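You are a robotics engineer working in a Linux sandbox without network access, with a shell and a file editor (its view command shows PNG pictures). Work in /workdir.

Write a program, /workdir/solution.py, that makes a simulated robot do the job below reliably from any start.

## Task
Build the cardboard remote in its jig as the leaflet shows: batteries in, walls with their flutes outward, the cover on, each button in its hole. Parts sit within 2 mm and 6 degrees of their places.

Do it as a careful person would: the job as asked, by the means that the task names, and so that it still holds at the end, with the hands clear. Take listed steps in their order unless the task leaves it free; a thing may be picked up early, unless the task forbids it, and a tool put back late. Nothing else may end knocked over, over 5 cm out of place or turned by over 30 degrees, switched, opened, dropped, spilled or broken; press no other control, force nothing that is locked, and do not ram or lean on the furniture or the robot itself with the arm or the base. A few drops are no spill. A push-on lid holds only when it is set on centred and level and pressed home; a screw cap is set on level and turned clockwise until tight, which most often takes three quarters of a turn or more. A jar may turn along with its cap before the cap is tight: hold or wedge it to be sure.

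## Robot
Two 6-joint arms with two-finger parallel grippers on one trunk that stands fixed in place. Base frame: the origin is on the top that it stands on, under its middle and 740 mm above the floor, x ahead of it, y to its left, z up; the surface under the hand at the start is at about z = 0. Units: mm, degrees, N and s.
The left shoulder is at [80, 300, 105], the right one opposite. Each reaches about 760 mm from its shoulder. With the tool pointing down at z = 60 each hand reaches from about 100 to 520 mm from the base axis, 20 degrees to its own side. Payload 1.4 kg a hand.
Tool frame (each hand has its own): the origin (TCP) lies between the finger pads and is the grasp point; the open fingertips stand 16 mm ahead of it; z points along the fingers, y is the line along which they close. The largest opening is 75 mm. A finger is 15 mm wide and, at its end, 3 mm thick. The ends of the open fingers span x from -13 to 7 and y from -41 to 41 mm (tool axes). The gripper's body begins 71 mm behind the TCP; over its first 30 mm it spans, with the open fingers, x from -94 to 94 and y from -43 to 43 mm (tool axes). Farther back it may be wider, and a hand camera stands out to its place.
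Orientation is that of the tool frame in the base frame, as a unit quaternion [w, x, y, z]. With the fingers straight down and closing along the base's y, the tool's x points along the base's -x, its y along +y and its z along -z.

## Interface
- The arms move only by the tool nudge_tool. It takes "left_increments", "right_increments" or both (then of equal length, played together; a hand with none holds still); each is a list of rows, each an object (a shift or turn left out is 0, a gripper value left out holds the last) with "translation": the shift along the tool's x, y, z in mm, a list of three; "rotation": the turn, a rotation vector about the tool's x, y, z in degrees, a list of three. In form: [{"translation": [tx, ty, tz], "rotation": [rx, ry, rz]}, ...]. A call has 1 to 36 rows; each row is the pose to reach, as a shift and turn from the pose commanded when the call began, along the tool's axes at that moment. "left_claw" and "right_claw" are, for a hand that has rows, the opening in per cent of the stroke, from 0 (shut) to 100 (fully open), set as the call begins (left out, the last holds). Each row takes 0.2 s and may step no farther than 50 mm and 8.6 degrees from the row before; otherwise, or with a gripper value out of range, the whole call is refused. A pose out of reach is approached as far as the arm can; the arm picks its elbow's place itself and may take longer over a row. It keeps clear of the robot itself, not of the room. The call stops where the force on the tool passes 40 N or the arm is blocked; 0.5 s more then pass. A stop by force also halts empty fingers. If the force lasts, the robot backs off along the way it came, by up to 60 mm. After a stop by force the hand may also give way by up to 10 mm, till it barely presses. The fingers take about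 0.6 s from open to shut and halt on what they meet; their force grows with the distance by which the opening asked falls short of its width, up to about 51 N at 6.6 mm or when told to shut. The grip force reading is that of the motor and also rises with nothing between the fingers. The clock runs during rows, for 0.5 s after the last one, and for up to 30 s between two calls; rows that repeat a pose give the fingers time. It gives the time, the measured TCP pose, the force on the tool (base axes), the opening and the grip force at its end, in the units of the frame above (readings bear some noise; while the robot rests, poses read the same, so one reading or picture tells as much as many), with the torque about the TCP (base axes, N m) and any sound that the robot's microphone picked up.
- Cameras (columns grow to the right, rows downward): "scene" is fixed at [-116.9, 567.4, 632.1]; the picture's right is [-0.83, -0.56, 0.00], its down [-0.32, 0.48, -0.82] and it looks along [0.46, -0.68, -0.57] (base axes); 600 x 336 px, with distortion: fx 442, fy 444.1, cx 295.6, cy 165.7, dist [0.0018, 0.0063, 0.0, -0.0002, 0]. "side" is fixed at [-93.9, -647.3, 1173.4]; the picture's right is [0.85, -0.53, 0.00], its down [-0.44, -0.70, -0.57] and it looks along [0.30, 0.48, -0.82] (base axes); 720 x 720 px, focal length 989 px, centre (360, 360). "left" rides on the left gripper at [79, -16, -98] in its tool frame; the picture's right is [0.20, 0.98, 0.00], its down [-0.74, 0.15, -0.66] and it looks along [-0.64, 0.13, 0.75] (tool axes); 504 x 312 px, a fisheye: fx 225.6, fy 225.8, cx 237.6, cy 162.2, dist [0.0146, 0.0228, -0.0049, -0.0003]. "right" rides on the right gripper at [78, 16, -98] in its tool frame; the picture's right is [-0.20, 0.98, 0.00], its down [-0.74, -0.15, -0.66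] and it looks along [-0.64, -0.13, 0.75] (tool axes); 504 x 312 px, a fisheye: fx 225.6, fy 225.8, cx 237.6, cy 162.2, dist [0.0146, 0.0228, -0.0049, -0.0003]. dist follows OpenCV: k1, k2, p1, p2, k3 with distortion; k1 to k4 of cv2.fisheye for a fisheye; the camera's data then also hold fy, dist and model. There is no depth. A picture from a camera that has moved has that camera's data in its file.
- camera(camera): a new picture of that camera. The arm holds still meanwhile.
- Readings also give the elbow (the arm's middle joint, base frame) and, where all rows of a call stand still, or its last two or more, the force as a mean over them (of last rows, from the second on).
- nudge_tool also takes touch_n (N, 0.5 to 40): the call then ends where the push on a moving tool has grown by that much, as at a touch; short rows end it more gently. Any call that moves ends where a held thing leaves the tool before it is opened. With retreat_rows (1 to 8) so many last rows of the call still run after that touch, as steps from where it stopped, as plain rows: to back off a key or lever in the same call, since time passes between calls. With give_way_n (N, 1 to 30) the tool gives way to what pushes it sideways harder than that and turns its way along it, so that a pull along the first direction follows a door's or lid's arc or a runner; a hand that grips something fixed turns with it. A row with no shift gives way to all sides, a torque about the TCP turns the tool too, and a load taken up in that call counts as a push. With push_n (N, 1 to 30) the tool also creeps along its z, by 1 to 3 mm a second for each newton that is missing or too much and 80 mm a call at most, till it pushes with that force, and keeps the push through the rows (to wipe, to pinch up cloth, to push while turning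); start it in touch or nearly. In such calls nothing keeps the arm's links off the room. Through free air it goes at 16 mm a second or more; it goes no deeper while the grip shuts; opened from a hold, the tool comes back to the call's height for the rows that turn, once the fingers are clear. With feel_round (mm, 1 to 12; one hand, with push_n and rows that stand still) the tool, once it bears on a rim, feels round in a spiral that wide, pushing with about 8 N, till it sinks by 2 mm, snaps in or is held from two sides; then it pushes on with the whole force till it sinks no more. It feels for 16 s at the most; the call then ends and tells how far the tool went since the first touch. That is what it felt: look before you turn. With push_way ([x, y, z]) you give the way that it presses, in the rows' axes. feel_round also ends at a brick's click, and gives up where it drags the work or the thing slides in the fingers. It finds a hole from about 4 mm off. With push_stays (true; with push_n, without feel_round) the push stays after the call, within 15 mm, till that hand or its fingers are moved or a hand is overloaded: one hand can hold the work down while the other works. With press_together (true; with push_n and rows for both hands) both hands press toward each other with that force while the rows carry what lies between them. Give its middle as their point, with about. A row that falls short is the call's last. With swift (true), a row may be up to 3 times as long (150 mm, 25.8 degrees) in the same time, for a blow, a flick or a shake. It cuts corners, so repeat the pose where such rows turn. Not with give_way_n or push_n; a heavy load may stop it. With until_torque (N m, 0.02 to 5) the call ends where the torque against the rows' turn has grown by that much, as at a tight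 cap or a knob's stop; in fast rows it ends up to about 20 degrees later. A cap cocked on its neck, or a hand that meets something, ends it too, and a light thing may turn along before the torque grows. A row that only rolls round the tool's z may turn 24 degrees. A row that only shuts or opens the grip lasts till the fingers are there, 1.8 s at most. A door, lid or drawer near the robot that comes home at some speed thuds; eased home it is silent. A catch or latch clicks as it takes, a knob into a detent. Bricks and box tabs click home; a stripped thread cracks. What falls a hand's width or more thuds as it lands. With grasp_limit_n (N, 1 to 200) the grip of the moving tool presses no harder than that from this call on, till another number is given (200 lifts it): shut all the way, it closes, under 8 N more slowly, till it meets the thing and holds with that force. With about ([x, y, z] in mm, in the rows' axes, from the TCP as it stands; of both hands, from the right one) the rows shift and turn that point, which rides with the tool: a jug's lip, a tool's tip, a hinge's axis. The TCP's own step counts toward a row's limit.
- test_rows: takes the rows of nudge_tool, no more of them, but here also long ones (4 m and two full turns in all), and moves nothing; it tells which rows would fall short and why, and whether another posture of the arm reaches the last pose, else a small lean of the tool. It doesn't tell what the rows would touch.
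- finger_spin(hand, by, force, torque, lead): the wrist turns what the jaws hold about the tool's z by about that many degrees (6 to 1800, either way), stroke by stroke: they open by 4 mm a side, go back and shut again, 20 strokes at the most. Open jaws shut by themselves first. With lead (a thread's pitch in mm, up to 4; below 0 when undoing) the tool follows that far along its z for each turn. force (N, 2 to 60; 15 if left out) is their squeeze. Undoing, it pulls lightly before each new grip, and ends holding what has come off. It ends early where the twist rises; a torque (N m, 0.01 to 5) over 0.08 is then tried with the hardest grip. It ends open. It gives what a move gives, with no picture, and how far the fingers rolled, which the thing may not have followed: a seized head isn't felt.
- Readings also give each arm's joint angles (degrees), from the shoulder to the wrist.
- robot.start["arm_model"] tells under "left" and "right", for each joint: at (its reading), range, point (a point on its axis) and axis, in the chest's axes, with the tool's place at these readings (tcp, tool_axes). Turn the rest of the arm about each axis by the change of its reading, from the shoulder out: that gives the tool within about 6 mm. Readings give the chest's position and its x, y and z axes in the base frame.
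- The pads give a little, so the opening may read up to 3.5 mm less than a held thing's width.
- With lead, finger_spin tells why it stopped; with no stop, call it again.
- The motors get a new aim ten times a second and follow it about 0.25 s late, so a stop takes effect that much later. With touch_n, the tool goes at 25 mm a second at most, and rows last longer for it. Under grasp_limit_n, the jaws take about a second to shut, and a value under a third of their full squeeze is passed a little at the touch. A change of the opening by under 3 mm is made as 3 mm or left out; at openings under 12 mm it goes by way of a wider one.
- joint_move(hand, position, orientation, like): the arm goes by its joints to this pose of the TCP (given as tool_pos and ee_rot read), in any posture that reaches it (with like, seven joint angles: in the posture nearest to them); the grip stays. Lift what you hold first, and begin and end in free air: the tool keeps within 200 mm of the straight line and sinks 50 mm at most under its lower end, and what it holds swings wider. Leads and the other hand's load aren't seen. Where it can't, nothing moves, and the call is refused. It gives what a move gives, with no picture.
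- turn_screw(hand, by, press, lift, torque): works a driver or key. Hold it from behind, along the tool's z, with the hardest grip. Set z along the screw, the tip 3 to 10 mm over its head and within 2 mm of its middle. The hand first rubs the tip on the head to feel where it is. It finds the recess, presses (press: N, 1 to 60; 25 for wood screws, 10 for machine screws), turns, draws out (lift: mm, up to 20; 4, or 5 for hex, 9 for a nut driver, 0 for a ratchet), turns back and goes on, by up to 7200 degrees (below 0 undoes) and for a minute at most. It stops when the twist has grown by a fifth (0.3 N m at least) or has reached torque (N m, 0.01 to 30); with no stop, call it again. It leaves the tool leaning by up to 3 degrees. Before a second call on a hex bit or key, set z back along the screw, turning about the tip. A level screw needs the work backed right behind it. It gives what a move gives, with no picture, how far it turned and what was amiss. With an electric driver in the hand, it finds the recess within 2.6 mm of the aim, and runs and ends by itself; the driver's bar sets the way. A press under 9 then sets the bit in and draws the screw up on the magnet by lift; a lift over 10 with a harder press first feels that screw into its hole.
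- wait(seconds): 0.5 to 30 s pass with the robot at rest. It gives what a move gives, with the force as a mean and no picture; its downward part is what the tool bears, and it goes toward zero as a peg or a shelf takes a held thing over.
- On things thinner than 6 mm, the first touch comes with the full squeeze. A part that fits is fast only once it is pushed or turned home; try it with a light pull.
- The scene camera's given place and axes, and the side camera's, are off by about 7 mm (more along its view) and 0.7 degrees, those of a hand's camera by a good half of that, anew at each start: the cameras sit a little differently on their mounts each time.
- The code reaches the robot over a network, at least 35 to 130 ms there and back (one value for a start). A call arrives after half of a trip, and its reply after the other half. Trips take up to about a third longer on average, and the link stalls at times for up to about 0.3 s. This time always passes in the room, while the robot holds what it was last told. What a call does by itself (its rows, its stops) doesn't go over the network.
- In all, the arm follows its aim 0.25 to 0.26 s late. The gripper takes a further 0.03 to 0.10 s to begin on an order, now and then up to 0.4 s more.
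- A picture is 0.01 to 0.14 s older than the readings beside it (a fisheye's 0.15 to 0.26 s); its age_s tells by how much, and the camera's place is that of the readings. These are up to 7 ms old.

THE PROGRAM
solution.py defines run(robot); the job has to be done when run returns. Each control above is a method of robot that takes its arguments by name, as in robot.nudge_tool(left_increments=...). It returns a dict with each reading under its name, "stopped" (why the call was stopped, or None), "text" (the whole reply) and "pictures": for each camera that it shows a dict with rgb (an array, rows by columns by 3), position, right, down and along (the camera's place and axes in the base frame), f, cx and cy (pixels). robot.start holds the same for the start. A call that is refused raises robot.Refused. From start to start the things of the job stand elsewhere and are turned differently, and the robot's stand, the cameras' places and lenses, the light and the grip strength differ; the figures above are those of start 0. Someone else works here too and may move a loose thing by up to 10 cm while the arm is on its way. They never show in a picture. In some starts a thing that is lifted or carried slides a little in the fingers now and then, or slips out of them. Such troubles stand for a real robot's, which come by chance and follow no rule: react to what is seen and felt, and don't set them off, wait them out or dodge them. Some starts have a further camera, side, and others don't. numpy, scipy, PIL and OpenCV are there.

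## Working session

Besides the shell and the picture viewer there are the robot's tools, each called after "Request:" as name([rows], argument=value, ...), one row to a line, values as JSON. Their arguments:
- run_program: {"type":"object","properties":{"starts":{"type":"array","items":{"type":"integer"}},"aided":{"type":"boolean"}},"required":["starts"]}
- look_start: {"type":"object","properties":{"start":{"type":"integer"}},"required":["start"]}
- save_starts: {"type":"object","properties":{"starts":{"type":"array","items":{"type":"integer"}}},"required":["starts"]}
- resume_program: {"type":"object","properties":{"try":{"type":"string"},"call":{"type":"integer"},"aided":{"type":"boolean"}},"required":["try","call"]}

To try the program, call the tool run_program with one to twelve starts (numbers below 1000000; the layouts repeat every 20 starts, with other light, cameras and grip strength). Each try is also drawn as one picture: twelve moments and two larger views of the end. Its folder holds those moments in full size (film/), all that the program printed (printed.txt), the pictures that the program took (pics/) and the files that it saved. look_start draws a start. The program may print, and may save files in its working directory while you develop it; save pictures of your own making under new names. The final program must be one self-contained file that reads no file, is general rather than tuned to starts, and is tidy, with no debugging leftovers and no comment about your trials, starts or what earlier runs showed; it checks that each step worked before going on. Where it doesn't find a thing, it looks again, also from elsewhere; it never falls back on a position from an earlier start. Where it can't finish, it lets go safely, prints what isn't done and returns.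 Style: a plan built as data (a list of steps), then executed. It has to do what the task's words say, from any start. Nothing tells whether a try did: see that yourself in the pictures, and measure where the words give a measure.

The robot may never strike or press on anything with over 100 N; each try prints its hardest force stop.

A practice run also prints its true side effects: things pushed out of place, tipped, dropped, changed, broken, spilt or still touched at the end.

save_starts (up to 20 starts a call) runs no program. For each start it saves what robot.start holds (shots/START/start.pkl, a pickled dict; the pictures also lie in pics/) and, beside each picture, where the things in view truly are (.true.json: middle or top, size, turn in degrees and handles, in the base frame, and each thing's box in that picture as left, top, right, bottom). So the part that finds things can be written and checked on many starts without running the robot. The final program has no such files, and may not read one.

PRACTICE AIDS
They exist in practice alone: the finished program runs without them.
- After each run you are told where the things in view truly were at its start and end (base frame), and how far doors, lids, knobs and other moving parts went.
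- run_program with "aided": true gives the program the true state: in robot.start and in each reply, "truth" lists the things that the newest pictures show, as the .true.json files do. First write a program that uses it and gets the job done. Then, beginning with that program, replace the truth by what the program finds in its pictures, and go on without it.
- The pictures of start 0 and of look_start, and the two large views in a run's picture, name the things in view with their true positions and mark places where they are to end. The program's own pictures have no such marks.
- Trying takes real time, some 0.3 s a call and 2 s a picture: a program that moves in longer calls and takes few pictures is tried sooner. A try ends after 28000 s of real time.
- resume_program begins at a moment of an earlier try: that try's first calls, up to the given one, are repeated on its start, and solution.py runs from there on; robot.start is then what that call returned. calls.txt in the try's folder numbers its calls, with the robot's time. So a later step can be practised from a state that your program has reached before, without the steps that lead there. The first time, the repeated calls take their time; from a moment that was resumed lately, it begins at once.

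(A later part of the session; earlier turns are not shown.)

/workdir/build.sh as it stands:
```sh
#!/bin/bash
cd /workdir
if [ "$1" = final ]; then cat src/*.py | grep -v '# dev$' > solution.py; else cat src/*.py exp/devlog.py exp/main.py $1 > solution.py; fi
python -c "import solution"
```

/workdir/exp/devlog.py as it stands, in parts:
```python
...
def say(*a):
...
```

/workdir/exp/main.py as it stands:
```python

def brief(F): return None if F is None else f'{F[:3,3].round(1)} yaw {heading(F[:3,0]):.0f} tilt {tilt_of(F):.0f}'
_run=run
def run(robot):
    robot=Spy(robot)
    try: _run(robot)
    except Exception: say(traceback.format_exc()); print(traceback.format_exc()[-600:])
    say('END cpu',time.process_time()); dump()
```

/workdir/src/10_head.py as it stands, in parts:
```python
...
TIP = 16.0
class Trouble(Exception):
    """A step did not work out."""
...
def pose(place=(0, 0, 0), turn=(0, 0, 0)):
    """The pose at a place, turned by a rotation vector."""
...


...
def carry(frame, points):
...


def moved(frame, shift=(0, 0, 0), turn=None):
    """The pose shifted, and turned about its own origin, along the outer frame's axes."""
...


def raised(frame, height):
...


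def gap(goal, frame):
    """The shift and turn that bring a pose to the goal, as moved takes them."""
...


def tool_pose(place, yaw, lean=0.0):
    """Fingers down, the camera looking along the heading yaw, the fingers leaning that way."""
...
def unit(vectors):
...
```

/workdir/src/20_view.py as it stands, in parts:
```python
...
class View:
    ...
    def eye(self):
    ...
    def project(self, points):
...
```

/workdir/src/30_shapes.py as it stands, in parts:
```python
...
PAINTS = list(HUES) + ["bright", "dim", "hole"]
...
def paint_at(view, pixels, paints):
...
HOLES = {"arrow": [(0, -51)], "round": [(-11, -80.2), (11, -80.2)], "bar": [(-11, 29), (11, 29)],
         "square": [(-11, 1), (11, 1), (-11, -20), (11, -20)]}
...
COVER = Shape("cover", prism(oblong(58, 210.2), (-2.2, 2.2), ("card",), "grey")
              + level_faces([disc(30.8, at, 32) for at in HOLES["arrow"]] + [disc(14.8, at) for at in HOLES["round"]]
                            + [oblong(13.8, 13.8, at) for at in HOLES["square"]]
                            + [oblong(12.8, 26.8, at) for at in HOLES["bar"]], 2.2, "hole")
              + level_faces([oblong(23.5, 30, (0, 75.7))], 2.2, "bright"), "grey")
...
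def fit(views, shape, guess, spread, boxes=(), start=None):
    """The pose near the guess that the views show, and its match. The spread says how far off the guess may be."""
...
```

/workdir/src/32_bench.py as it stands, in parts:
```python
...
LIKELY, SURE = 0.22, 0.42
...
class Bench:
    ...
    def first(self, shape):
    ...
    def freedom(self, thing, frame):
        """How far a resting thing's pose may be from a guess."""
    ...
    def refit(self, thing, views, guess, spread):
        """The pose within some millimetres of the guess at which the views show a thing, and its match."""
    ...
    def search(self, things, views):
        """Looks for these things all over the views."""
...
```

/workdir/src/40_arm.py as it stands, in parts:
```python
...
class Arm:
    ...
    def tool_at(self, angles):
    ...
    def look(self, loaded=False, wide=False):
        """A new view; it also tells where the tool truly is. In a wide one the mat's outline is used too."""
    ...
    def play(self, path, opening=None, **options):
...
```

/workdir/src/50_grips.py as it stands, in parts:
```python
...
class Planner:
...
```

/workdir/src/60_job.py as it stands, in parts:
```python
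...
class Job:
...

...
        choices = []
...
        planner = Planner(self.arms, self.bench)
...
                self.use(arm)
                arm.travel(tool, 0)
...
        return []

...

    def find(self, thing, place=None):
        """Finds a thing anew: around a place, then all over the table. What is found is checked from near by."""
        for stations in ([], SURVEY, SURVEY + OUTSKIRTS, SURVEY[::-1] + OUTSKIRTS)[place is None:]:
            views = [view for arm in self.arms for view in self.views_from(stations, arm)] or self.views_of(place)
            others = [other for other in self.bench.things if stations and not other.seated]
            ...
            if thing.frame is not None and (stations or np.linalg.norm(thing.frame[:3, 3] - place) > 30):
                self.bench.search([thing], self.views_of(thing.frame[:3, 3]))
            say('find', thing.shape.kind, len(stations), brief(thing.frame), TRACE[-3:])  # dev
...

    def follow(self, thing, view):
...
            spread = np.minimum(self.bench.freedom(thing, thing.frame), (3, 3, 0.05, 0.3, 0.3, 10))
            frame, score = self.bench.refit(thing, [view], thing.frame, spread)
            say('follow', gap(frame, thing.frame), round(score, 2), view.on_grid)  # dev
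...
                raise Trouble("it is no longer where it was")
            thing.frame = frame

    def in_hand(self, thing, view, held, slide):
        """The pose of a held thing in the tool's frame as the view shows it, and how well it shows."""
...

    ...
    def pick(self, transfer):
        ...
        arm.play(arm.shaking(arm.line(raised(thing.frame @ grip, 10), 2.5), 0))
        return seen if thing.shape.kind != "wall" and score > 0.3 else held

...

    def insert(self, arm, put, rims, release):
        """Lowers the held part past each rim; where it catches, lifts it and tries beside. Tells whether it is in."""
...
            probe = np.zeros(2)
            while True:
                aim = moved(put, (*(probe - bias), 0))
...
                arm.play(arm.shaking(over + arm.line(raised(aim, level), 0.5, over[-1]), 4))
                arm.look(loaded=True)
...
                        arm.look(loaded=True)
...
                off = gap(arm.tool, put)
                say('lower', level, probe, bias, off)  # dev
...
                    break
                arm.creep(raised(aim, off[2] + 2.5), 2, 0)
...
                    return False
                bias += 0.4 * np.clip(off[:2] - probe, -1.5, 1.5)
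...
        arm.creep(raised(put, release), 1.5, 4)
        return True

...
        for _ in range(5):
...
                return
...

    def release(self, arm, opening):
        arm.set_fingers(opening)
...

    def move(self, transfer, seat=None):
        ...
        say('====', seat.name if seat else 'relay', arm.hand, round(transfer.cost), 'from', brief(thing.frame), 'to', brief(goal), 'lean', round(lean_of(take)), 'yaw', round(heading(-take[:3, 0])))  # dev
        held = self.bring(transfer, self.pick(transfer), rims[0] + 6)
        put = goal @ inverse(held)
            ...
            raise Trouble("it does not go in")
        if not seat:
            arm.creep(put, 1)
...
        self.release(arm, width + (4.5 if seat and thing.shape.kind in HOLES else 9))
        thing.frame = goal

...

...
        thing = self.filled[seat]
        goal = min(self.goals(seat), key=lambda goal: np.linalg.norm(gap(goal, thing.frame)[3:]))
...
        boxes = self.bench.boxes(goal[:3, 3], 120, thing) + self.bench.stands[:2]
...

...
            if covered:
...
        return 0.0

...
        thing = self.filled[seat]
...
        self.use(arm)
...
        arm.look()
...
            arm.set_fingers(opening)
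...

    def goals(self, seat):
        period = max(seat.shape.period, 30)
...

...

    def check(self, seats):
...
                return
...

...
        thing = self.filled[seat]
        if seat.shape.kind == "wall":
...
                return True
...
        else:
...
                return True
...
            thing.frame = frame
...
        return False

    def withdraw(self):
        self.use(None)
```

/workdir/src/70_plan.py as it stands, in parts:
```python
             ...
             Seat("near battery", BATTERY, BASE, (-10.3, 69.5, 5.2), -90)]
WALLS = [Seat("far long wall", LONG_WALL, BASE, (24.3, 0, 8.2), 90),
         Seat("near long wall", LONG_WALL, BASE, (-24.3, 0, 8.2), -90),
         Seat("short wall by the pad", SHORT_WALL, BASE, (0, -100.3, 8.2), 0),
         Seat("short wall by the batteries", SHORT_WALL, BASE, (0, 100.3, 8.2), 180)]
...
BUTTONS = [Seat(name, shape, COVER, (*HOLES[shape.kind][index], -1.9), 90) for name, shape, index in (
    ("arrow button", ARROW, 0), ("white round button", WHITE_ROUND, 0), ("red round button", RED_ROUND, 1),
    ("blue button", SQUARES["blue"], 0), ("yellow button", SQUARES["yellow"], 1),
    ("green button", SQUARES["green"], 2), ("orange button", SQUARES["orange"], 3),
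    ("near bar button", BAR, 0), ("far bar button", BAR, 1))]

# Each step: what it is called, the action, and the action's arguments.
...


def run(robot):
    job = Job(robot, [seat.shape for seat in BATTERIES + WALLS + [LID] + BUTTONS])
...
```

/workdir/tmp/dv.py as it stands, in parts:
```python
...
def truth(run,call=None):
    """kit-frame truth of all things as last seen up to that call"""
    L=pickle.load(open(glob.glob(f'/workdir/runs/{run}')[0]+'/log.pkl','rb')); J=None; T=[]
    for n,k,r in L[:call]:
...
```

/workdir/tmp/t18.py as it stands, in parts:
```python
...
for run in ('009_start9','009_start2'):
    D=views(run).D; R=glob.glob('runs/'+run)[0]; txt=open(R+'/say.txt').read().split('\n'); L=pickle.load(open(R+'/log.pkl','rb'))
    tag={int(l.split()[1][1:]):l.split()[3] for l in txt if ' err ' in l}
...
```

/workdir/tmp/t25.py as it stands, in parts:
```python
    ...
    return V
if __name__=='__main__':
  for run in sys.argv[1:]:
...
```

View /workdir/tmp/a.png

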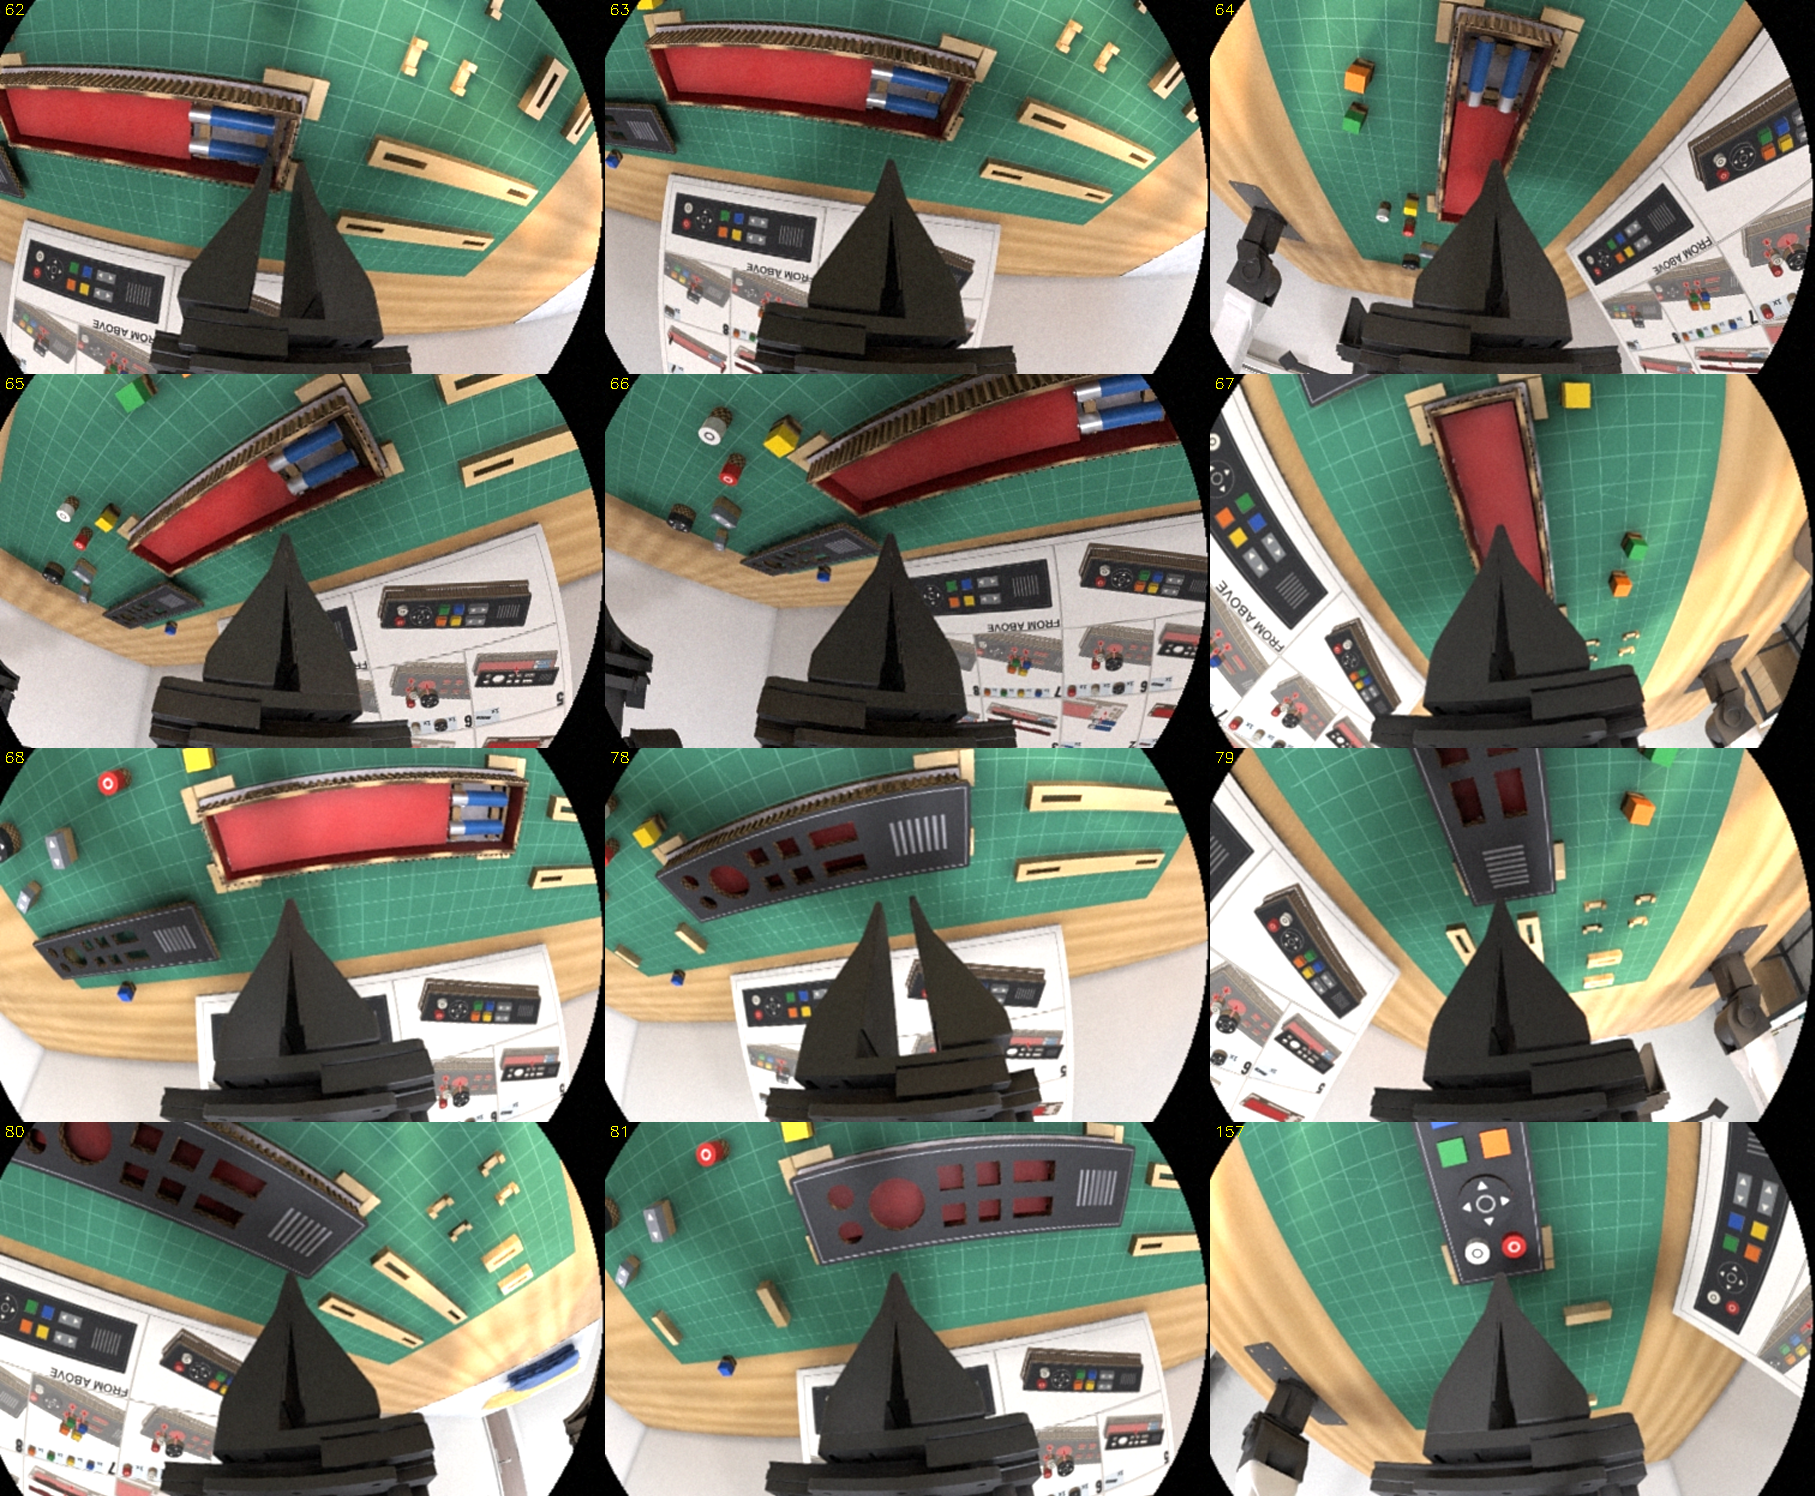

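```bash
cd /workdir && python - <<'E'
s=open('src/60_job.py').read()
def cut(a,b,new):
    global s
    i=s.index(a); j=s.index(b,i); s=s[:i]+new+s[j:]
cut("    def views_of(","    def find(",'''    def view_from(self, place, offsets):
        """A close view of a place with the camera at one of these offsets from right above it, in a list; or none."""
        choices = []
        for arm, offset, yaw, lean in itertools.product(self.arms, offsets, range(-120, 121, 30), (0, 10, 20, 30)):
            sight = np.array([*offset[:2], 155.0])
            tool = tool_pose(place + sight, yaw, lean) @ pose(-arm.mount[:3, 3])
            ahead, aside = np.degrees(np.arcsin(unit(sight) @ tool[:3, :2]))
            if -8 < ahead < 22 and abs(aside) < 35:
                cost = lean + 0.05 * abs(yaw) + 0.5 * abs(ahead - 10) + 30 * (arm is not self.working)
                choices.append((cost, arm, tool))
        planner = Planner(self.arms, self.bench)
        for _, arm, tool in sorted(choices, key=lambda choice: choice[0]):
            if planner.is_free(None, raised(tool, -8), 0) and planner.strain(arm, raised(tool, -25)) < np.inf:
                self.use(arm)
                arm.travel(tool, 0)
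                return [arm.look()]
        return []

    def views_of(self, place):
        """Close views of a place from three sides."""
        return [view for offset in ((-55, 0), (20, -50), (20, 50)) for view in self.view_from(place, [offset])]

''')
s=s.replace("self.views_of(place, 3)","self.views_of(place)").replace("self.views_of(thing.frame[:3, 3], 3)","self.views_of(thing.frame[:3, 3])")
cut("    def follow(","    def in_hand(",'''    def follow(self, thing, view):
        """Checks that a thing is still where it was, and corrects its pose. A wall seen edge on tells too little."""
        if thing.shape.kind != "wall":
            spread = np.minimum(self.bench.freedom(thing, thing.frame), (3, 3, 0.05, 0.3, 0.3, 10))
            frame, score = self.bench.refit(thing, [view], thing.frame, spread)
            say('follow', gap(frame, thing.frame), round(score, 2), view.on_grid)  # dev
            if score < 0.2:
                raise Trouble("it is no longer where it was")
            thing.frame = frame

''')
s=s.replace("return seen if thing.shape.kind in HOLES and score > 0.3 else held","return seen if thing.shape.kind != \"wall\" and score > 0.3 else held")
cut("    def insert(","    def release(",'''    def insert(self, arm, put, rims, release):
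        """Lowers the held part past each rim; where it catches, lifts it and tries beside. Tells whether it is in."""
        probes, bias = list(PROBES), np.zeros(2)
        for level, slow in [(rim - 3.5, 6) for rim in rims] + [(release or -3.0, 0)]:
            probe = np.zeros(2)
            while True:
                aim = moved(put, (*(probe - bias), 0))
                over = arm.line(raised(aim, min(gap(arm.tool, put)[2] + 2, level + slow)), 1.0)
                arm.play(arm.shaking(over + arm.line(raised(aim, level), 0.5, over[-1]), 4))
                arm.look(loaded=True)
                for depth in (15, 40) if level < 0 else ():
                    if 1.0 < gap(arm.tool, put)[2] < rims[-1] - 1.0:
                        arm.creep(raised(put, -depth), 2, 2)
                        arm.creep(raised(put, level), 4, 2)
                        arm.look(loaded=True)
                        say('pushed', depth)  # dev
                off = gap(arm.tool, put)
                say('lower', level, probe, bias, off)  # dev
                if off[2] < max(level + (1.8 if slow else 3), 1.4):
                    break
                arm.creep(raised(aim, off[2] + 2.5), 2, 0)
                if not probes:
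                    return False
                bias += 0.4 * np.clip(off[:2] - probe, -1.5, 1.5)
                probe = np.array(probes.pop(0))
        arm.creep(raised(put, release), 1.5, 4)
        return True

    def centre(self, arm, thing, goal):
        """Shifts the held cover, which has some play on the walls, to the middle."""
        for _ in range(5):
            frame, score = self.bench.refit(thing, [arm.look(loaded=True)], goal, (2, 2, 0.1, 0.1, 0.1, 1))
            off = gap(goal, frame) * (1, 1, 0, 0, 0, 1)
            say('centre', off, score)  # dev
            if np.linalg.norm(off * (1, 1, 0, 0, 0, 1.2)) < 0.5 or score < SURE:
                return
            arm.creep(moved(arm.tool_at(arm.aim), 0.7 * off[:3], 0.7 * off[3:]), 1, 8)

''')
s=s.replace("rims[0] + 3)","rims[0] + 6)")
s=s.replace("""        if not seat:
            arm.creep(put, 1)
""","""        if not seat:
            arm.creep(put, 1)
        elif thing.shape is COVER:
            self.centre(arm, thing, goal)
""")
cut("    def misfit(","    def goals(",'''    def measure(self, seat, views):
        """The pose of a placed part as these views show it, and its gap from the seat; None if it does not show."""
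        thing = self.filled[seat]
        goal = min(self.goals(seat), key=lambda goal: np.linalg.norm(gap(goal, thing.frame)[3:]))
        spread = {"battery": (1, 1, 1, 1, 0.1, 1), "cover": (1, 1, 1, 1, 1, 1),
                  "round": (0.3, 0.3, 2, 1, 1, 0.1)}.get(seat.shape.kind, (0.3, 0.3, 2, 1, 1, 3))
        boxes = self.bench.boxes(goal[:3, 3], 120, thing) + self.bench.stands[:2]
        frame, score = max((fit(views, seat.shape, raised(goal, height), spread, boxes) for height in (0, 4, 8, 13)),
                           key=lambda found: found[1] - 0.005 * found[0][2, 3])
        say('measure', seat.name, gap(frame, goal), round(score, 2))  # dev
        return (frame, gap(frame, goal)) if score > 0.3 else (None, np.full(6, np.inf))

    def wall_lean(self, seat):
        """How far a placed wall's top is out from where it belongs, by its outer edge as seen from over the inside."""
        goal, covered = self.seat_pose(seat), self.bench.first(COVER).seated
        inward, along = goal[:3, 1] * (4 if covered else 45), goal[:3, 0]
        outward = np.arange(-7, 11, 0.25)
        xs, ys = np.meshgrid(np.linspace(-0.4, 0.4, 21) * seat.shape.half[0], -2 - outward)
        for view in self.view_from(goal[:3, 3], [inward + step * along for step in (0, -30, 30, -70, 70)]):
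            pixels = view.project(carry(goal, np.dstack([xs, ys, np.full(xs.shape, 8.0)])))
            card = np.median(sum(paint_at(view, pixels, PAINTS.index(paint)) for paint in ("card", "red")), axis=1)
            fall = card[:-8] - card[8:]
            lean = outward[4:-4][fall.argmax()]
            say('lean', seat.name, lean, round(float(fall.max()), 2), ''.join(str(int(c * 9.9)) for c in card[::2]), view.eye.round())  # dev
            if covered:
                return lean if lean > 4.5 and fall.max() > 0.4 else 0.0
            return lean if fall.max() > 0.25 else np.inf
        return 0.0

    def straighten(self, seat):
        """Takes a leaning wall between the fingers, which stands it up, and presses it down."""
        thing = self.filled[seat]
        thing.frame = self.seat_pose(seat)
        _, _, arm, width, take, _ = Planner(self.arms, self.bench).best([thing], [thing.frame])
        self.use(arm)
        arm.arrive(raised(take, 16), opening=width + 20)
        arm.look()
        arm.creep(raised(take, 2), 2, 10)
        for opening in (width + 10, width + 4):
            arm.set_fingers(opening)
        arm.set_fingers(0, HANDLING["wall"].force)
        thing.seated = arm.width > width - 2
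        arm.creep(raised(take, -4), 1, 0)
        arm.creep(raised(take, 2), 1.5, 10)
        self.release(arm, width + 9)

    def press(self, seat):
        """Presses a part that stands proud down with the fingertips."""
        thing = self.filled[seat]
        top = carry(thing.frame, (0, 0, thing.shape.half[2]))
        planner = Planner(self.arms, self.bench)
        for lean, arm, yaw in itertools.product((0, 15, 30), self.arms, (0, 90, -90)):
            tool = tool_pose(top, yaw, lean) @ pose((-lean / 6, 0, -TIP))
            if planner.strain(arm, tool) < np.inf:
                self.use(arm)
                arm.arrive(raised(tool, 10), opening=0)
                arm.look()
                arm.creep(raised(tool, self.seat_pose(seat)[2, 3] - thing.frame[2, 3] - 10), 1, 2)
                arm.creep(raised(tool, 10), 3, 0)
                return

''')
s=s.replace("""                    (shift, turn), frame = self.misfit(seat, [transfer.arm.look()])
""","")
cut("    def check(","    def withdraw(",'''    def check(self, seats):
        """Looks at placed parts, and puts right what does not sit well."""
        for _ in range(4):
            views = [view for y, offset in ((60, (-40, 30)), (60, (30, -30)), (-50, (-40, -30)), (-50, (30, 30)))
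                     if any(seat.shape.kind != "wall" and abs(seat.place[1] - y) < 80 for seat in seats)
                     for view in self.view_from(np.array([0, y, 25.0]), [offset, offset[::-1]])]
            faulty = [seat for seat in seats if not self.mend(seat, views)]
            if not faulty:
                return
        raise Trouble("not sitting well: " + ", ".join(seat.name for seat in faulty))

    def mend(self, seat, views):
        """Tells whether a part sits well; if not, tries to put it right."""
        thing = self.filled[seat]
        if seat.shape.kind == "wall":
            if abs(self.wall_lean(seat)) < 1.7:
                return True
            say('MEND', seat.name)  # dev
            if not self.bench.first(COVER).seated:
                self.straighten(seat)
        else:
            frame, off = self.measure(seat, views)
            if np.linalg.norm(off[:3]) < 1.7 and np.linalg.norm(off[3:]) < 5:
                thing.frame = moved(frame, -off[:3] * (0, 0, 1), -off[3:] * (1, 1, 0))
                return True
            say('MEND', seat.name)  # dev
            thing.seated = frame is not None and 1 < off[2] < 9 and np.linalg.norm(off[[0, 1, 5]]) < 2 and seat.shape is not COVER
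            thing.frame = frame
            if thing.seated:
                self.press(seat)
        if not thing.seated:
            if seat.shape.kind == "wall" or thing.frame is None:
                self.find(thing, self.seat_pose(seat)[:3, 3])
            self.place(seat)
        return False

''')
open('src/60_job.py','w').write(s)
s=open('src/70_plan.py').read()
cut("PLAN = [","def run(",'''PLAN = [("find the jig and the parts", Job.survey, ())]
for group, checked in ((BATTERIES, BATTERIES), (WALLS[:2], WALLS[:2]), (WALLS[2:], WALLS), ([LID], WALLS + [LID]),
                       (BUTTONS, WALLS + [LID] + BUTTONS)):
    PLAN += [(f"put in the {seat.name}", Job.place, (seat,)) for seat in group]
    PLAN += [("check the " + ", ".join(seat.name for seat in checked), Job.check, (checked,))]
PLAN += [("take the hands away", Job.withdraw, ())]


''')
open('src/70_plan.py','w').write(s)
E
./build.sh; ls runs/011_start100 | head -20; tail -3 runs/011_start100/printed.txt | cut -c1-300
cat > tmp/res.py <<'E'
import sys,glob,pickle,re,numpy as np
# res.py RUNPREFIX : verdict per start from the aided truth + events
SE={'long wall':[(24.3,0,19.7,90),(-24.3,0,19.7,-90)],'short wall':[(0,-100.3,19.7,0),(0,100.3,19.7,180)],'battery':[(10.3,69.5,19.7,None),(-10.3,69.5,19.7,None)],'keypad cover':[(0,0,30.4,-90)],'arrow button':[(0,-51,31,0)],'round button':[(-11,-80.2,31,None),(11,-80.2,31,None)],'square button':[(x,y,31,0) for x in(-11,11) for y in(1,-20)],'bar button':[(-11,29,31,90),(11,29,31,90)]}
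JJ={}
for j,ks in {(289,-55):[14],(339,-55):[3],(339,-5):[5,9,10,12,13,15],(339,145):[7],(389,-55):[0,11,17],(389,45):[2,6,8],(389,95):[1,4,16,18],(389,145):[19]}.items():
    for k in ks: JJ[k]=np.array([*j,0.])
if __name__=='__main__':
  for R in sorted(glob.glob(f'/workdir/runs/{sys.argv[1]}*')):
    J=JJ[int(R.split('start')[1])%20]; S=open(R+'/say.txt').read().split('\n'); L=pickle.load(open(R+'/log.pkl','rb'))
    Ts=[r['truth'] for n,k,r in L if r.get('truth') and n=='camera'][-8:]; bad=[]; worst=0
    for n,seats in SE.items():
        for s in seats:
            c=[(np.linalg.norm(np.array(t['centre'])-J-s[:3]),t) for T in Ts[::-1] for t in T if t['name']==n]; c=[x for x in c if x[0]<9]
            if not c: bad+=[n+'?']*(n!='battery'); continue
            d,t=c[0]; per=90 if n[:2] in('ar','sq') else 180 if n[:3]=='bar' else 360; worst=max(worst,d)
            if d>2 or (n!='battery' and t['tilt']>5) or (s[3] is not None and abs((t['yaw']-s[3]+per/2)%per-per/2)>5): bad.append(f"{n} {np.array(t['centre'])-J} y{t['yaw']} t{t['tilt']}")
    print(R.split('/')[-1],S[-2][:32],'lowers',sum(' lower ' in l for l in S),'pushed',sum('pushed' in l for l in S),*(('worst',round(worst,1),'BAD' if bad else 'OK',bad[:5]) if Ts else ()))
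    for l in [l for l in S if re.search('TROUBLE|MEND|REPLY|no transfer|Error| find |relay|SLID',l)][:int(sys.argv[2]) if len(sys.argv)>2 else 8]: print('     ',re.sub(' +',' ',l)[:170])
E
python tmp/res.py 011_start100
```

```text
calls.txt
film
film.png
log.pkl
pics
printed.txt
say.txt
solution.py
views00.pkl
views01.pkl
views02.pkl
views03.pkl
The remote is built.
011_start100 [391 v157 t812] END cpu 47.46846 lowers 41 pushed 1 worst 1.2 OK []
```

Request:
run_program(starts=[109,102,114,108,118,107,103,110], aided=true)

```text
start 109: the program ran to its end; ended at 758 s after 359 calls; force stops 0; side effects: none; picture: runs/012_start109/film.png
truly, at the start (base frame, mm): long wall middle [399.0, 230.0, 21.0], turned 90.0 degrees; long wall middle [334.0, 230.0, 21.0], turned -90.0 degrees; short wall middle [254.0, 245.0, 21.0], turned 0.0 degrees; short wall middle [254.0, 305.0, 21.0], turned 180.0 degrees; battery middle [274.0, 165.0, 16.0], turned -137.0 degrees; battery middle [226.0, 165.0, 16.0], turned -137.0 degrees; keypad cover middle [404.0, -240.0, 20.0], turned -90.0 degrees; round button middle [268.0, -92.0, 18.0], turned 26.0 degrees; round button middle [348.0, -353.0, 18.0], turned -100.0 degrees; arrow button middle [289.0, -323.0, 18.0], turned -113.0 degrees; square button middle [460.0, -230.0, 18.0], turned -156.0 degrees; square button middle [274.0, 33.0, 18.0], turned 94.0 degrees; square button middle [275.0, -247.0, 18.0], turned -169.0 degrees; square button middle [337.0, -324.0, 18.0], turned 177.0 degrees; bar button middle [269.0, -191.0, 18.0], turned 104.0 degrees; bar button middle [273.0, -11.0, 18.0], turned 19.0 degrees
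truly, at the end (base frame, mm): long wall middle [363.0, -5.0, 20.0], turned 90.0 degrees; long wall middle [314.0, -5.0, 20.0], turned -90.0 degrees; short wall middle [339.0, -105.0, 20.0], turned 0.0 degrees; short wall middle [339.0, 96.0, 20.0], turned 180.0 degrees; battery middle [329.0, 64.0, 20.0], turned -100.0 degrees; battery middle [349.0, 64.0, 20.0], turned -100.0 degrees; keypad cover middle [339.0, -5.0, 30.0], turned -90.0 degrees; round button middle [204.0, -149.0, 15.0], turned 130.0 degrees; round button middle [328.0, -85.0, 31.0], turned -97.0 degrees; arrow button middle [339.0, -56.0, 31.0], turned -90.0 degrees; square button middle [460.0, -230.0, 18.0], turned -156.0 degrees; square button middle [274.0, 33.0, 18.0], turned 94.0 degrees; square button middle [337.0, -324.0, 18.0], turned 177.0 degrees; bar button middle [269.0, -191.0, 18.0], turned 104.0 degrees; bar button middle [273.0, -11.0, 18.0], turned 19.0 degrees; remote back middle [339.0, -5.0, 15.0], turned -90.0 degrees
red round button: it is no longer where it was; looking again
red round button: the fingers did not get it; looking again
red round button: the fingers did not get it; looking again
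red round button: it is no longer where it was; looking again
red round button: it is no longer where it was; looking again
red round button: it is no longer where it was; looking again
red round button: it is no longer where it was; looking again
red round button: it is no longer where it was; looking again
red round button: it is no longer where it was; looking again
red round button: it is no longer where it was; looking again
Could not put in the red round button: it could not be put in.
Not done: put in the red round button; put in the blue button; put in the yellow button; put in the green button; put in the orange button; put in the near bar button; put in the far bar button; check the far long wall, near long wall, short wall by the pad, short wall by the batteries, cover, arrow button, white round button, red round button, blue button, yellow button, green button, orange button, near bar button, far bar button.

start 102: the program ran to its end; ended at 845 s after 393 calls; force stops 0; side effects: none; picture: runs/012_start102/film.png
truly, at the start (base frame, mm): long wall middle [449.0, 280.0, 21.0], turned 90.0 degrees; long wall middle [384.0, 280.0, 21.0], turned -90.0 degrees; short wall middle [304.0, 295.0, 21.0], turned 0.0 degrees; short wall middle [304.0, 355.0, 21.0], turned 180.0 degrees; battery middle [324.0, 215.0, 16.0], turned -138.0 degrees; battery middle [276.0, 215.0, 16.0], turned -138.0 degrees; keypad cover middle [454.0, -190.0, 20.0], turned -90.0 degrees; round button middle [335.0, 108.0, 18.0], turned -85.0 degrees; round button middle [350.0, -206.0, 18.0], turned 68.0 degrees; arrow button middle [384.0, -155.0, 18.0], turned -140.0 degrees; square button middle [518.0, -185.0, 18.0], turned 122.0 degrees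; square button middle [325.0, 146.0, 18.0], turned -82.0 degrees; square button middle [393.0, -235.0, 18.0], turned 32.0 degrees; square button middle [321.0, -45.0, 18.0], turned 61.0 degrees; bar button middle [359.0, -298.0, 18.0], turned 10.0 degrees; bar button middle [330.0, 53.0, 18.0], turned 52.0 degrees
truly, at the end (base frame, mm): long wall middle [414.0, 45.0, 20.0], turned 90.0 degrees; long wall middle [365.0, 45.0, 20.0], turned -90.0 degrees; short wall middle [389.0, -55.0, 20.0], turned 0.0 degrees; short wall middle [389.0, 146.0, 20.0], turned 180.0 degrees; battery middle [399.0, 114.0, 20.0], turned -108.0 degrees; battery middle [379.0, 114.0, 20.0], turned 180.0 degrees; keypad cover middle [389.0, 46.0, 30.0], turned -90.0 degrees; round button middle [401.0, -34.0, 31.0], turned 0.0 degrees; round button middle [379.0, -35.0, 31.0], turned 90.0 degrees; arrow button middle [390.0, -6.0, 31.0], turned 180.0 degrees; square button middle [400.0, 26.0, 31.0], turned 90.0 degrees; square button middle [378.0, 26.0, 31.0], turned -90.0 degrees; square button middle [400.0, 47.0, 31.0], turned 0.0 degrees; square button middle [378.0, 47.0, 31.0], turned 90.0 degrees; bar button middle [401.0, 75.0, 31.0], turned 90.0 degrees; bar button middle [378.0, 75.0, 31.0], turned 90.0 degrees
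The remote is built.

start 114: the program ran to its end; ended at 971 s after 449 calls; force stops 0; side effects: none; picture: runs/012_start114/film.png
truly, at the start (base frame, mm): long wall middle [349.0, 180.0, 21.0], turned 90.0 degrees; long wall middle [284.0, 180.0, 21.0], turned -90.0 degrees; short wall middle [204.0, 195.0, 21.0], turned 0.0 degrees; short wall middle [204.0, 255.0, 21.0], turned -180.0 degrees; battery middle [224.0, 115.0, 16.0], turned -135.0 degrees; battery middle [176.0, 115.0, 16.0], turned -135.0 degrees; keypad cover middle [354.0, -290.0, 20.0], turned -90.0 degrees; round button middle [255.0, -248.0, 18.0], turned -16.0 degrees; round button middle [244.0, -295.0, 18.0], turned -15.0 degrees; arrow button middle [214.0, -375.0, 18.0], turned -90.0 degrees; square button middle [438.0, -317.0, 7.0], turned 90.0 degrees; square button middle [226.0, 26.0, 18.0], turned -13.0 degrees; square button middle [403.0, -282.0, 18.0], turned 80.0 degrees; square button middle [217.0, -119.0, 18.0], turned 104.0 degrees; bar button middle [214.0, -307.0, 18.0], turned -90.0 degrees; bar button middle [267.0, -414.0, 15.0], turned 117.0 degrees
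truly, at the end (base frame, mm): long wall middle [314.0, -55.0, 20.0], turned 90.0 degrees; long wall middle [265.0, -55.0, 20.0], turned -90.0 degrees; short wall middle [289.0, -155.0, 20.0], turned 0.0 degrees; battery middle [279.0, 15.0, 20.0], turned -109.0 degrees; battery middle [300.0, 13.0, 20.0], turned -110.0 degrees; keypad cover middle [289.0, -54.0, 30.0], turned -90.0 degrees; round button middle [300.0, -134.0, 31.0], turned -23.0 degrees; round button middle [278.0, -134.0, 31.0], turned -23.0 degrees; arrow button middle [290.0, -105.0, 31.0], turned -90.0 degrees; square button middle [300.0, -74.0, 31.0], turned 90.0 degrees; square button middle [278.0, -74.0, 31.0], turned 0.0 degrees; square button middle [300.0, -53.0, 31.0], turned 90.0 degrees; square button middle [278.0, -53.0, 31.0], turned 90.0 degrees; bar button middle [278.0, -25.0, 31.0], turned -90.0 degrees; bar button middle [301.0, -25.0, 31.0], turned -90.0 degrees; remote back middle [289.0, -55.0, 15.0], turned -90.0 degrees
blue button: it is no longer where it was; looking again
The remote is built.

start 108: the program ran to its end; ended at 964 s after 453 calls; force stops 0; side effects: none; picture: runs/012_start108/film.png
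truly, at the start (base frame, mm): long wall middle [449.0, 280.0, 21.0], turned 90.0 degrees; long wall middle [384.0, 280.0, 21.0], turned -90.0 degrees; short wall middle [304.0, 295.0, 21.0], turned 0.0 degrees; short wall middle [304.0, 355.0, 21.0], turned -180.0 degrees; battery middle [324.0, 215.0, 16.0], turned -136.0 degrees; battery middle [276.0, 215.0, 16.0], turned -136.0 degrees; keypad cover middle [454.0, -190.0, 20.0], turned -90.0 degrees; round button middle [297.0, 99.0, 18.0], turned -71.0 degrees; round button middle [374.0, -233.0, 18.0], turned -90.0 degrees; arrow button middle [333.0, -327.0, 15.0], turned -179.0 degrees; square button middle [351.0, -85.0, 18.0], turned 40.0 degrees; square button middle [357.0, -147.0, 18.0], turned 5.0 degrees; square button middle [311.0, -50.0, 18.0], turned -95.0 degrees; square button middle [331.0, 26.0, 18.0], turned 119.0 degrees; bar button middle [389.0, -279.0, 18.0], turned 77.0 degrees; bar button middle [387.0, -108.0, 18.0], turned -23.0 degrees
truly, at the end (base frame, mm): long wall middle [413.0, 45.0, 20.0], turned 90.0 degrees; long wall middle [364.0, 45.0, 20.0], turned -90.0 degrees; short wall middle [388.0, -55.0, 20.0], turned 0.0 degrees; short wall middle [389.0, 146.0, 20.0], turned 180.0 degrees; battery middle [379.0, 114.0, 20.0], turned 180.0 degrees; battery middle [399.0, 114.0, 20.0], turned -89.0 degrees; keypad cover middle [388.0, 46.0, 30.0], turned -90.0 degrees; round button middle [399.0, -34.0, 31.0], turned -45.0 degrees; round button middle [377.0, -34.0, 31.0], turned -67.0 degrees; arrow button middle [387.0, -5.0, 31.0], turned -1.0 degrees; square button middle [399.0, 26.0, 31.0], turned 0.0 degrees; square button middle [377.0, 26.0, 31.0], turned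 0.0 degrees; square button middle [399.0, 47.0, 31.0], turned -90.0 degrees; square button middle [377.0, 47.0, 31.0], turned 90.0 degrees; bar button middle [377.0, 75.0, 31.0], turned 90.0 degrees; bar button middle [399.0, 75.0, 31.0], turned 90.0 degrees
The remote is built.

start 118: the program ran to its end; ended at 1055 s after 496 calls; force stops 0; side effects: none; picture: runs/012_start118/film.png
truly, at the start (base frame, mm): long wall middle [449.0, 330.0, 21.0], turned 90.0 degrees; long wall middle [384.0, 330.0, 21.0], turned -90.0 degrees; short wall middle [304.0, 345.0, 21.0], turned 0.0 degrees; short wall middle [304.0, 405.0, 21.0], turned 180.0 degrees; battery middle [324.0, 265.0, 16.0], turned -130.0 degrees; battery middle [276.0, 265.0, 16.0], turned -130.0 degrees; keypad cover middle [454.0, -140.0, 20.0], turned -90.0 degrees; round button middle [325.0, 41.0, 18.0], turned -138.0 degrees; round button middle [295.0, 88.0, 18.0], turned 175.0 degrees; arrow button middle [315.0, -252.0, 18.0], turned 140.0 degrees; square button middle [313.0, -89.0, 18.0], turned 26.0 degrees; square button middle [348.0, -80.0, 18.0], turned -159.0 degrees; square button middle [362.0, -111.0, 18.0], turned 150.0 degrees; square button middle [533.0, -149.0, 7.0], turned 88.0 degrees; bar button middle [300.0, 147.0, 18.0], turned 71.0 degrees; bar button middle [303.0, -17.0, 18.0], turned 21.0 degrees
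truly, at the end (base frame, mm): long wall middle [414.0, 96.0, 20.0], turned 90.0 degrees; long wall middle [364.0, 95.0, 20.0], turned -90.0 degrees; short wall middle [389.0, -5.0, 20.0], turned 0.0 degrees; short wall middle [388.0, 196.0, 20.0], turned -180.0 degrees; battery middle [378.0, 164.0, 20.0], turned 180.0 degrees; battery middle [399.0, 164.0, 20.0], turned -117.0 degrees; keypad cover middle [390.0, 95.0, 30.0], turned -90.0 degrees; round button middle [401.0, 15.0, 31.0], turned -112.0 degrees; round button middle [379.0, 15.0, 31.0], turned 180.0 degrees; arrow button middle [390.0, 44.0, 31.0], turned 90.0 degrees; square button middle [401.0, 75.0, 31.0], turned 1.0 degrees; square button middle [379.0, 75.0, 31.0], turned -90.0 degrees; square button middle [401.0, 96.0, 31.0], turned 0.0 degrees; square button middle [379.0, 96.0, 31.0], turned -180.0 degrees; bar button middle [379.0, 124.0, 31.0], turned 90.0 degrees; bar button middle [401.0, 124.0, 31.0], turned 90.0 degrees
red round button: it is no longer where it was; looking again
blue button: it is no longer where it was; looking again
The remote is built.

start 107: the program ran to its end; ended at 2375 s after 1070 calls; force stops 0; side effects: none; picture: runs/012_start107/film.png
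truly, at the start (base frame, mm): long wall middle [399.0, 380.0, 21.0], turned 90.0 degrees; long wall middle [334.0, 380.0, 21.0], turned -90.0 degrees; short wall middle [254.0, 395.0, 21.0], turned 0.0 degrees; short wall middle [254.0, 455.0, 21.0], turned 180.0 degrees; battery middle [274.0, 315.0, 16.0], turned -134.0 degrees; battery middle [226.0, 315.0, 16.0], turned -134.0 degrees; keypad cover middle [404.0, -90.0, 20.0], turned -90.0 degrees; round button middle [328.0, -101.0, 18.0], turned -32.0 degrees; round button middle [270.0, 58.0, 18.0], turned -31.0 degrees; arrow button middle [248.0, -7.0, 18.0], turned 58.0 degrees; square button middle [291.0, -39.0, 18.0], turned 40.0 degrees; square button middle [297.0, 14.0, 18.0], turned 82.0 degrees; square button middle [324.0, -177.0, 18.0], turned -90.0 degrees; square button middle [267.0, 177.0, 18.0], turned -168.0 degrees; bar button middle [456.0, -122.0, 18.0], turned -64.0 degrees; bar button middle [246.0, 220.0, 18.0], turned 104.0 degrees
truly, at the end (base frame, mm): long wall middle [363.0, 144.0, 20.0], turned 90.0 degrees; long wall middle [311.0, 144.0, 20.0], turned -90.0 degrees; short wall middle [338.0, 41.0, 20.0], turned 0.0 degrees; short wall middle [338.0, 245.0, 20.0], turned -179.0 degrees; battery middle [328.0, 214.0, 20.0], turned -180.0 degrees; battery middle [348.0, 213.0, 20.0], turned 62.0 degrees; keypad cover middle [331.0, 136.0, 31.0], turned -90.0 degrees; round button middle [342.0, 56.0, 31.0], turned -113.0 degrees; round button middle [320.0, 56.0, 31.0], turned -45.0 degrees; arrow button middle [331.0, 85.0, 31.0], turned 90.0 degrees; square button middle [342.0, 116.0, 31.0], turned 90.0 degrees; square button middle [320.0, 116.0, 31.0], turned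 90.0 degrees; square button middle [342.0, 137.0, 31.0], turned 0.0 degrees; square button middle [320.0, 137.0, 31.0], turned -180.0 degrees; bar button middle [441.0, -40.0, 18.0], turned -67.0 degrees; bar button middle [320.0, 165.0, 31.0], turned 90.0 degrees
far bar button: it does not go in; looking again
far bar button: it is no longer where it was; looking again
far bar button: it does not go in; looking again
far bar button: it does not go in; looking again
far bar button: it does not go in; looking again
far bar button: it does not go in; looking again
far bar button: it does not go in; looking again
far bar button: it does not go in; looking again
far bar button: it does not go in; looking again
far bar button: it does not go in; looking again
Could not put in the far bar button: it could not be put in.
Not done: put in the far bar button; check the far long wall, near long wall, short wall by the pad, short wall by the batteries, cover, arrow button, white round button, red round button, blue button, yellow button, green button, orange button, near bar button, far bar button.

start 103: the program ran to its end; ended at 825 s after 404 calls; force stops 0; side effects: none; picture: runs/012_start103/film.png
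truly, at the start (base frame, mm): long wall middle [399.0, 180.0, 21.0], turned 90.0 degrees; long wall middle [334.0, 180.0, 21.0], turned -90.0 degrees; short wall middle [254.0, 195.0, 21.0], turned 0.0 degrees; short wall middle [254.0, 255.0, 21.0], turned 180.0 degrees; battery middle [274.0, 115.0, 16.0], turned -136.0 degrees; battery middle [226.0, 115.0, 16.0], turned -136.0 degrees; keypad cover middle [404.0, -290.0, 20.0], turned -90.0 degrees; round button middle [330.0, -260.0, 18.0], turned 80.0 degrees; round button middle [267.0, -288.0, 18.0], turned -53.0 degrees; arrow button middle [288.0, -412.0, 15.0], turned 6.0 degrees; square button middle [296.0, -368.0, 18.0], turned -34.0 degrees; square button middle [270.0, -156.0, 18.0], turned 36.0 degrees; square button middle [291.0, -237.0, 18.0], turned -94.0 degrees; square button middle [329.0, -320.0, 18.0], turned -7.0 degrees; bar button middle [345.0, -392.0, 18.0], turned -159.0 degrees; bar button middle [271.0, -22.0, 18.0], turned -47.0 degrees
truly, at the end (base frame, mm): long wall middle [364.0, -55.0, 20.0], turned 90.0 degrees; long wall middle [315.0, -55.0, 20.0], turned -90.0 degrees; short wall middle [340.0, -155.0, 20.0], turned 0.0 degrees; short wall middle [340.0, 46.0, 20.0], turned 180.0 degrees; battery middle [329.0, 14.0, 20.0], turned -106.0 degrees; battery middle [350.0, 14.0, 20.0], turned -106.0 degrees; keypad cover middle [339.0, -54.0, 30.0], turned -90.0 degrees; round button middle [351.0, -134.0, 31.0], turned 77.0 degrees; round button middle [329.0, -134.0, 31.0], turned -51.0 degrees; arrow button middle [340.0, -105.0, 31.0], turned 0.0 degrees; square button middle [350.0, -74.0, 31.0], turned 0.0 degrees; square button middle [328.0, -74.0, 31.0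], turned 0.0 degrees; square button middle [350.0, -53.0, 31.0], turned -90.0 degrees; square button middle [328.0, -53.0, 31.0], turned 0.0 degrees; bar button middle [328.0, -25.0, 31.0], turned -90.0 degrees; bar button middle [350.0, -25.0, 31.0], turned -90.0 degrees
The remote is built.

start 110: the program ran to its end; ended at 873 s after 416 calls; force stops 0; side effects: none; picture: runs/012_start110/film.png
truly, at the start (base frame, mm): long wall middle [399.0, 230.0, 21.0], turned 90.0 degrees; long wall middle [334.0, 230.0, 21.0], turned -90.0 degrees; short wall middle [254.0, 245.0, 21.0], turned 0.0 degrees; short wall middle [254.0, 305.0, 21.0], turned -180.0 degrees; battery middle [274.0, 165.0, 16.0], turned -131.0 degrees; battery middle [226.0, 165.0, 16.0], turned -131.0 degrees; keypad cover middle [404.0, -240.0, 20.0], turned -90.0 degrees; round button middle [253.0, 64.0, 18.0], turned -130.0 degrees; round button middle [312.0, -372.0, 7.0], turned 1.0 degrees; arrow button middle [264.0, -325.0, 18.0], turned -90.0 degrees; square button middle [316.0, -181.0, 18.0], turned -103.0 degrees; square button middle [288.0, 36.0, 18.0], turned 103.0 degrees; square button middle [285.0, -118.0, 18.0], turned -63.0 degrees; square button middle [285.0, 8.0, 18.0], turned 179.0 degrees; bar button middle [266.0, -55.0, 18.0], turned -97.0 degrees; bar button middle [278.0, -262.0, 18.0], turned -69.0 degrees
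truly, at the end (base frame, mm): long wall middle [364.0, -5.0, 20.0], turned 90.0 degrees; long wall middle [315.0, -5.0, 20.0], turned -90.0 degrees; short wall middle [339.0, -106.0, 20.0], turned 0.0 degrees; short wall middle [339.0, 96.0, 20.0], turned 180.0 degrees; battery middle [329.0, 63.0, 20.0], turned -1.0 degrees; battery middle [349.0, 63.0, 20.0], turned -109.0 degrees; keypad cover middle [339.0, -5.0, 30.0], turned -90.0 degrees; round button middle [351.0, -85.0, 31.0], turned -135.0 degrees; round button middle [329.0, -85.0, 31.0], turned 154.0 degrees; arrow button middle [340.0, -56.0, 31.0], turned -90.0 degrees; square button middle [350.0, -25.0, 31.0], turned -90.0 degrees; square button middle [328.0, -25.0, 31.0], turned 90.0 degrees; square button middle [350.0, -4.0, 31.0], turned -90.0 degrees; square button middle [328.0, -4.0, 31.0], turned -180.0 degrees; bar button middle [328.0, 24.0, 31.0], turned -90.0 degrees; bar button middle [350.0, 24.0, 31.0], turned -90.0 degrees
blue button: it is no longer where it was; looking again
The remote is built.
```

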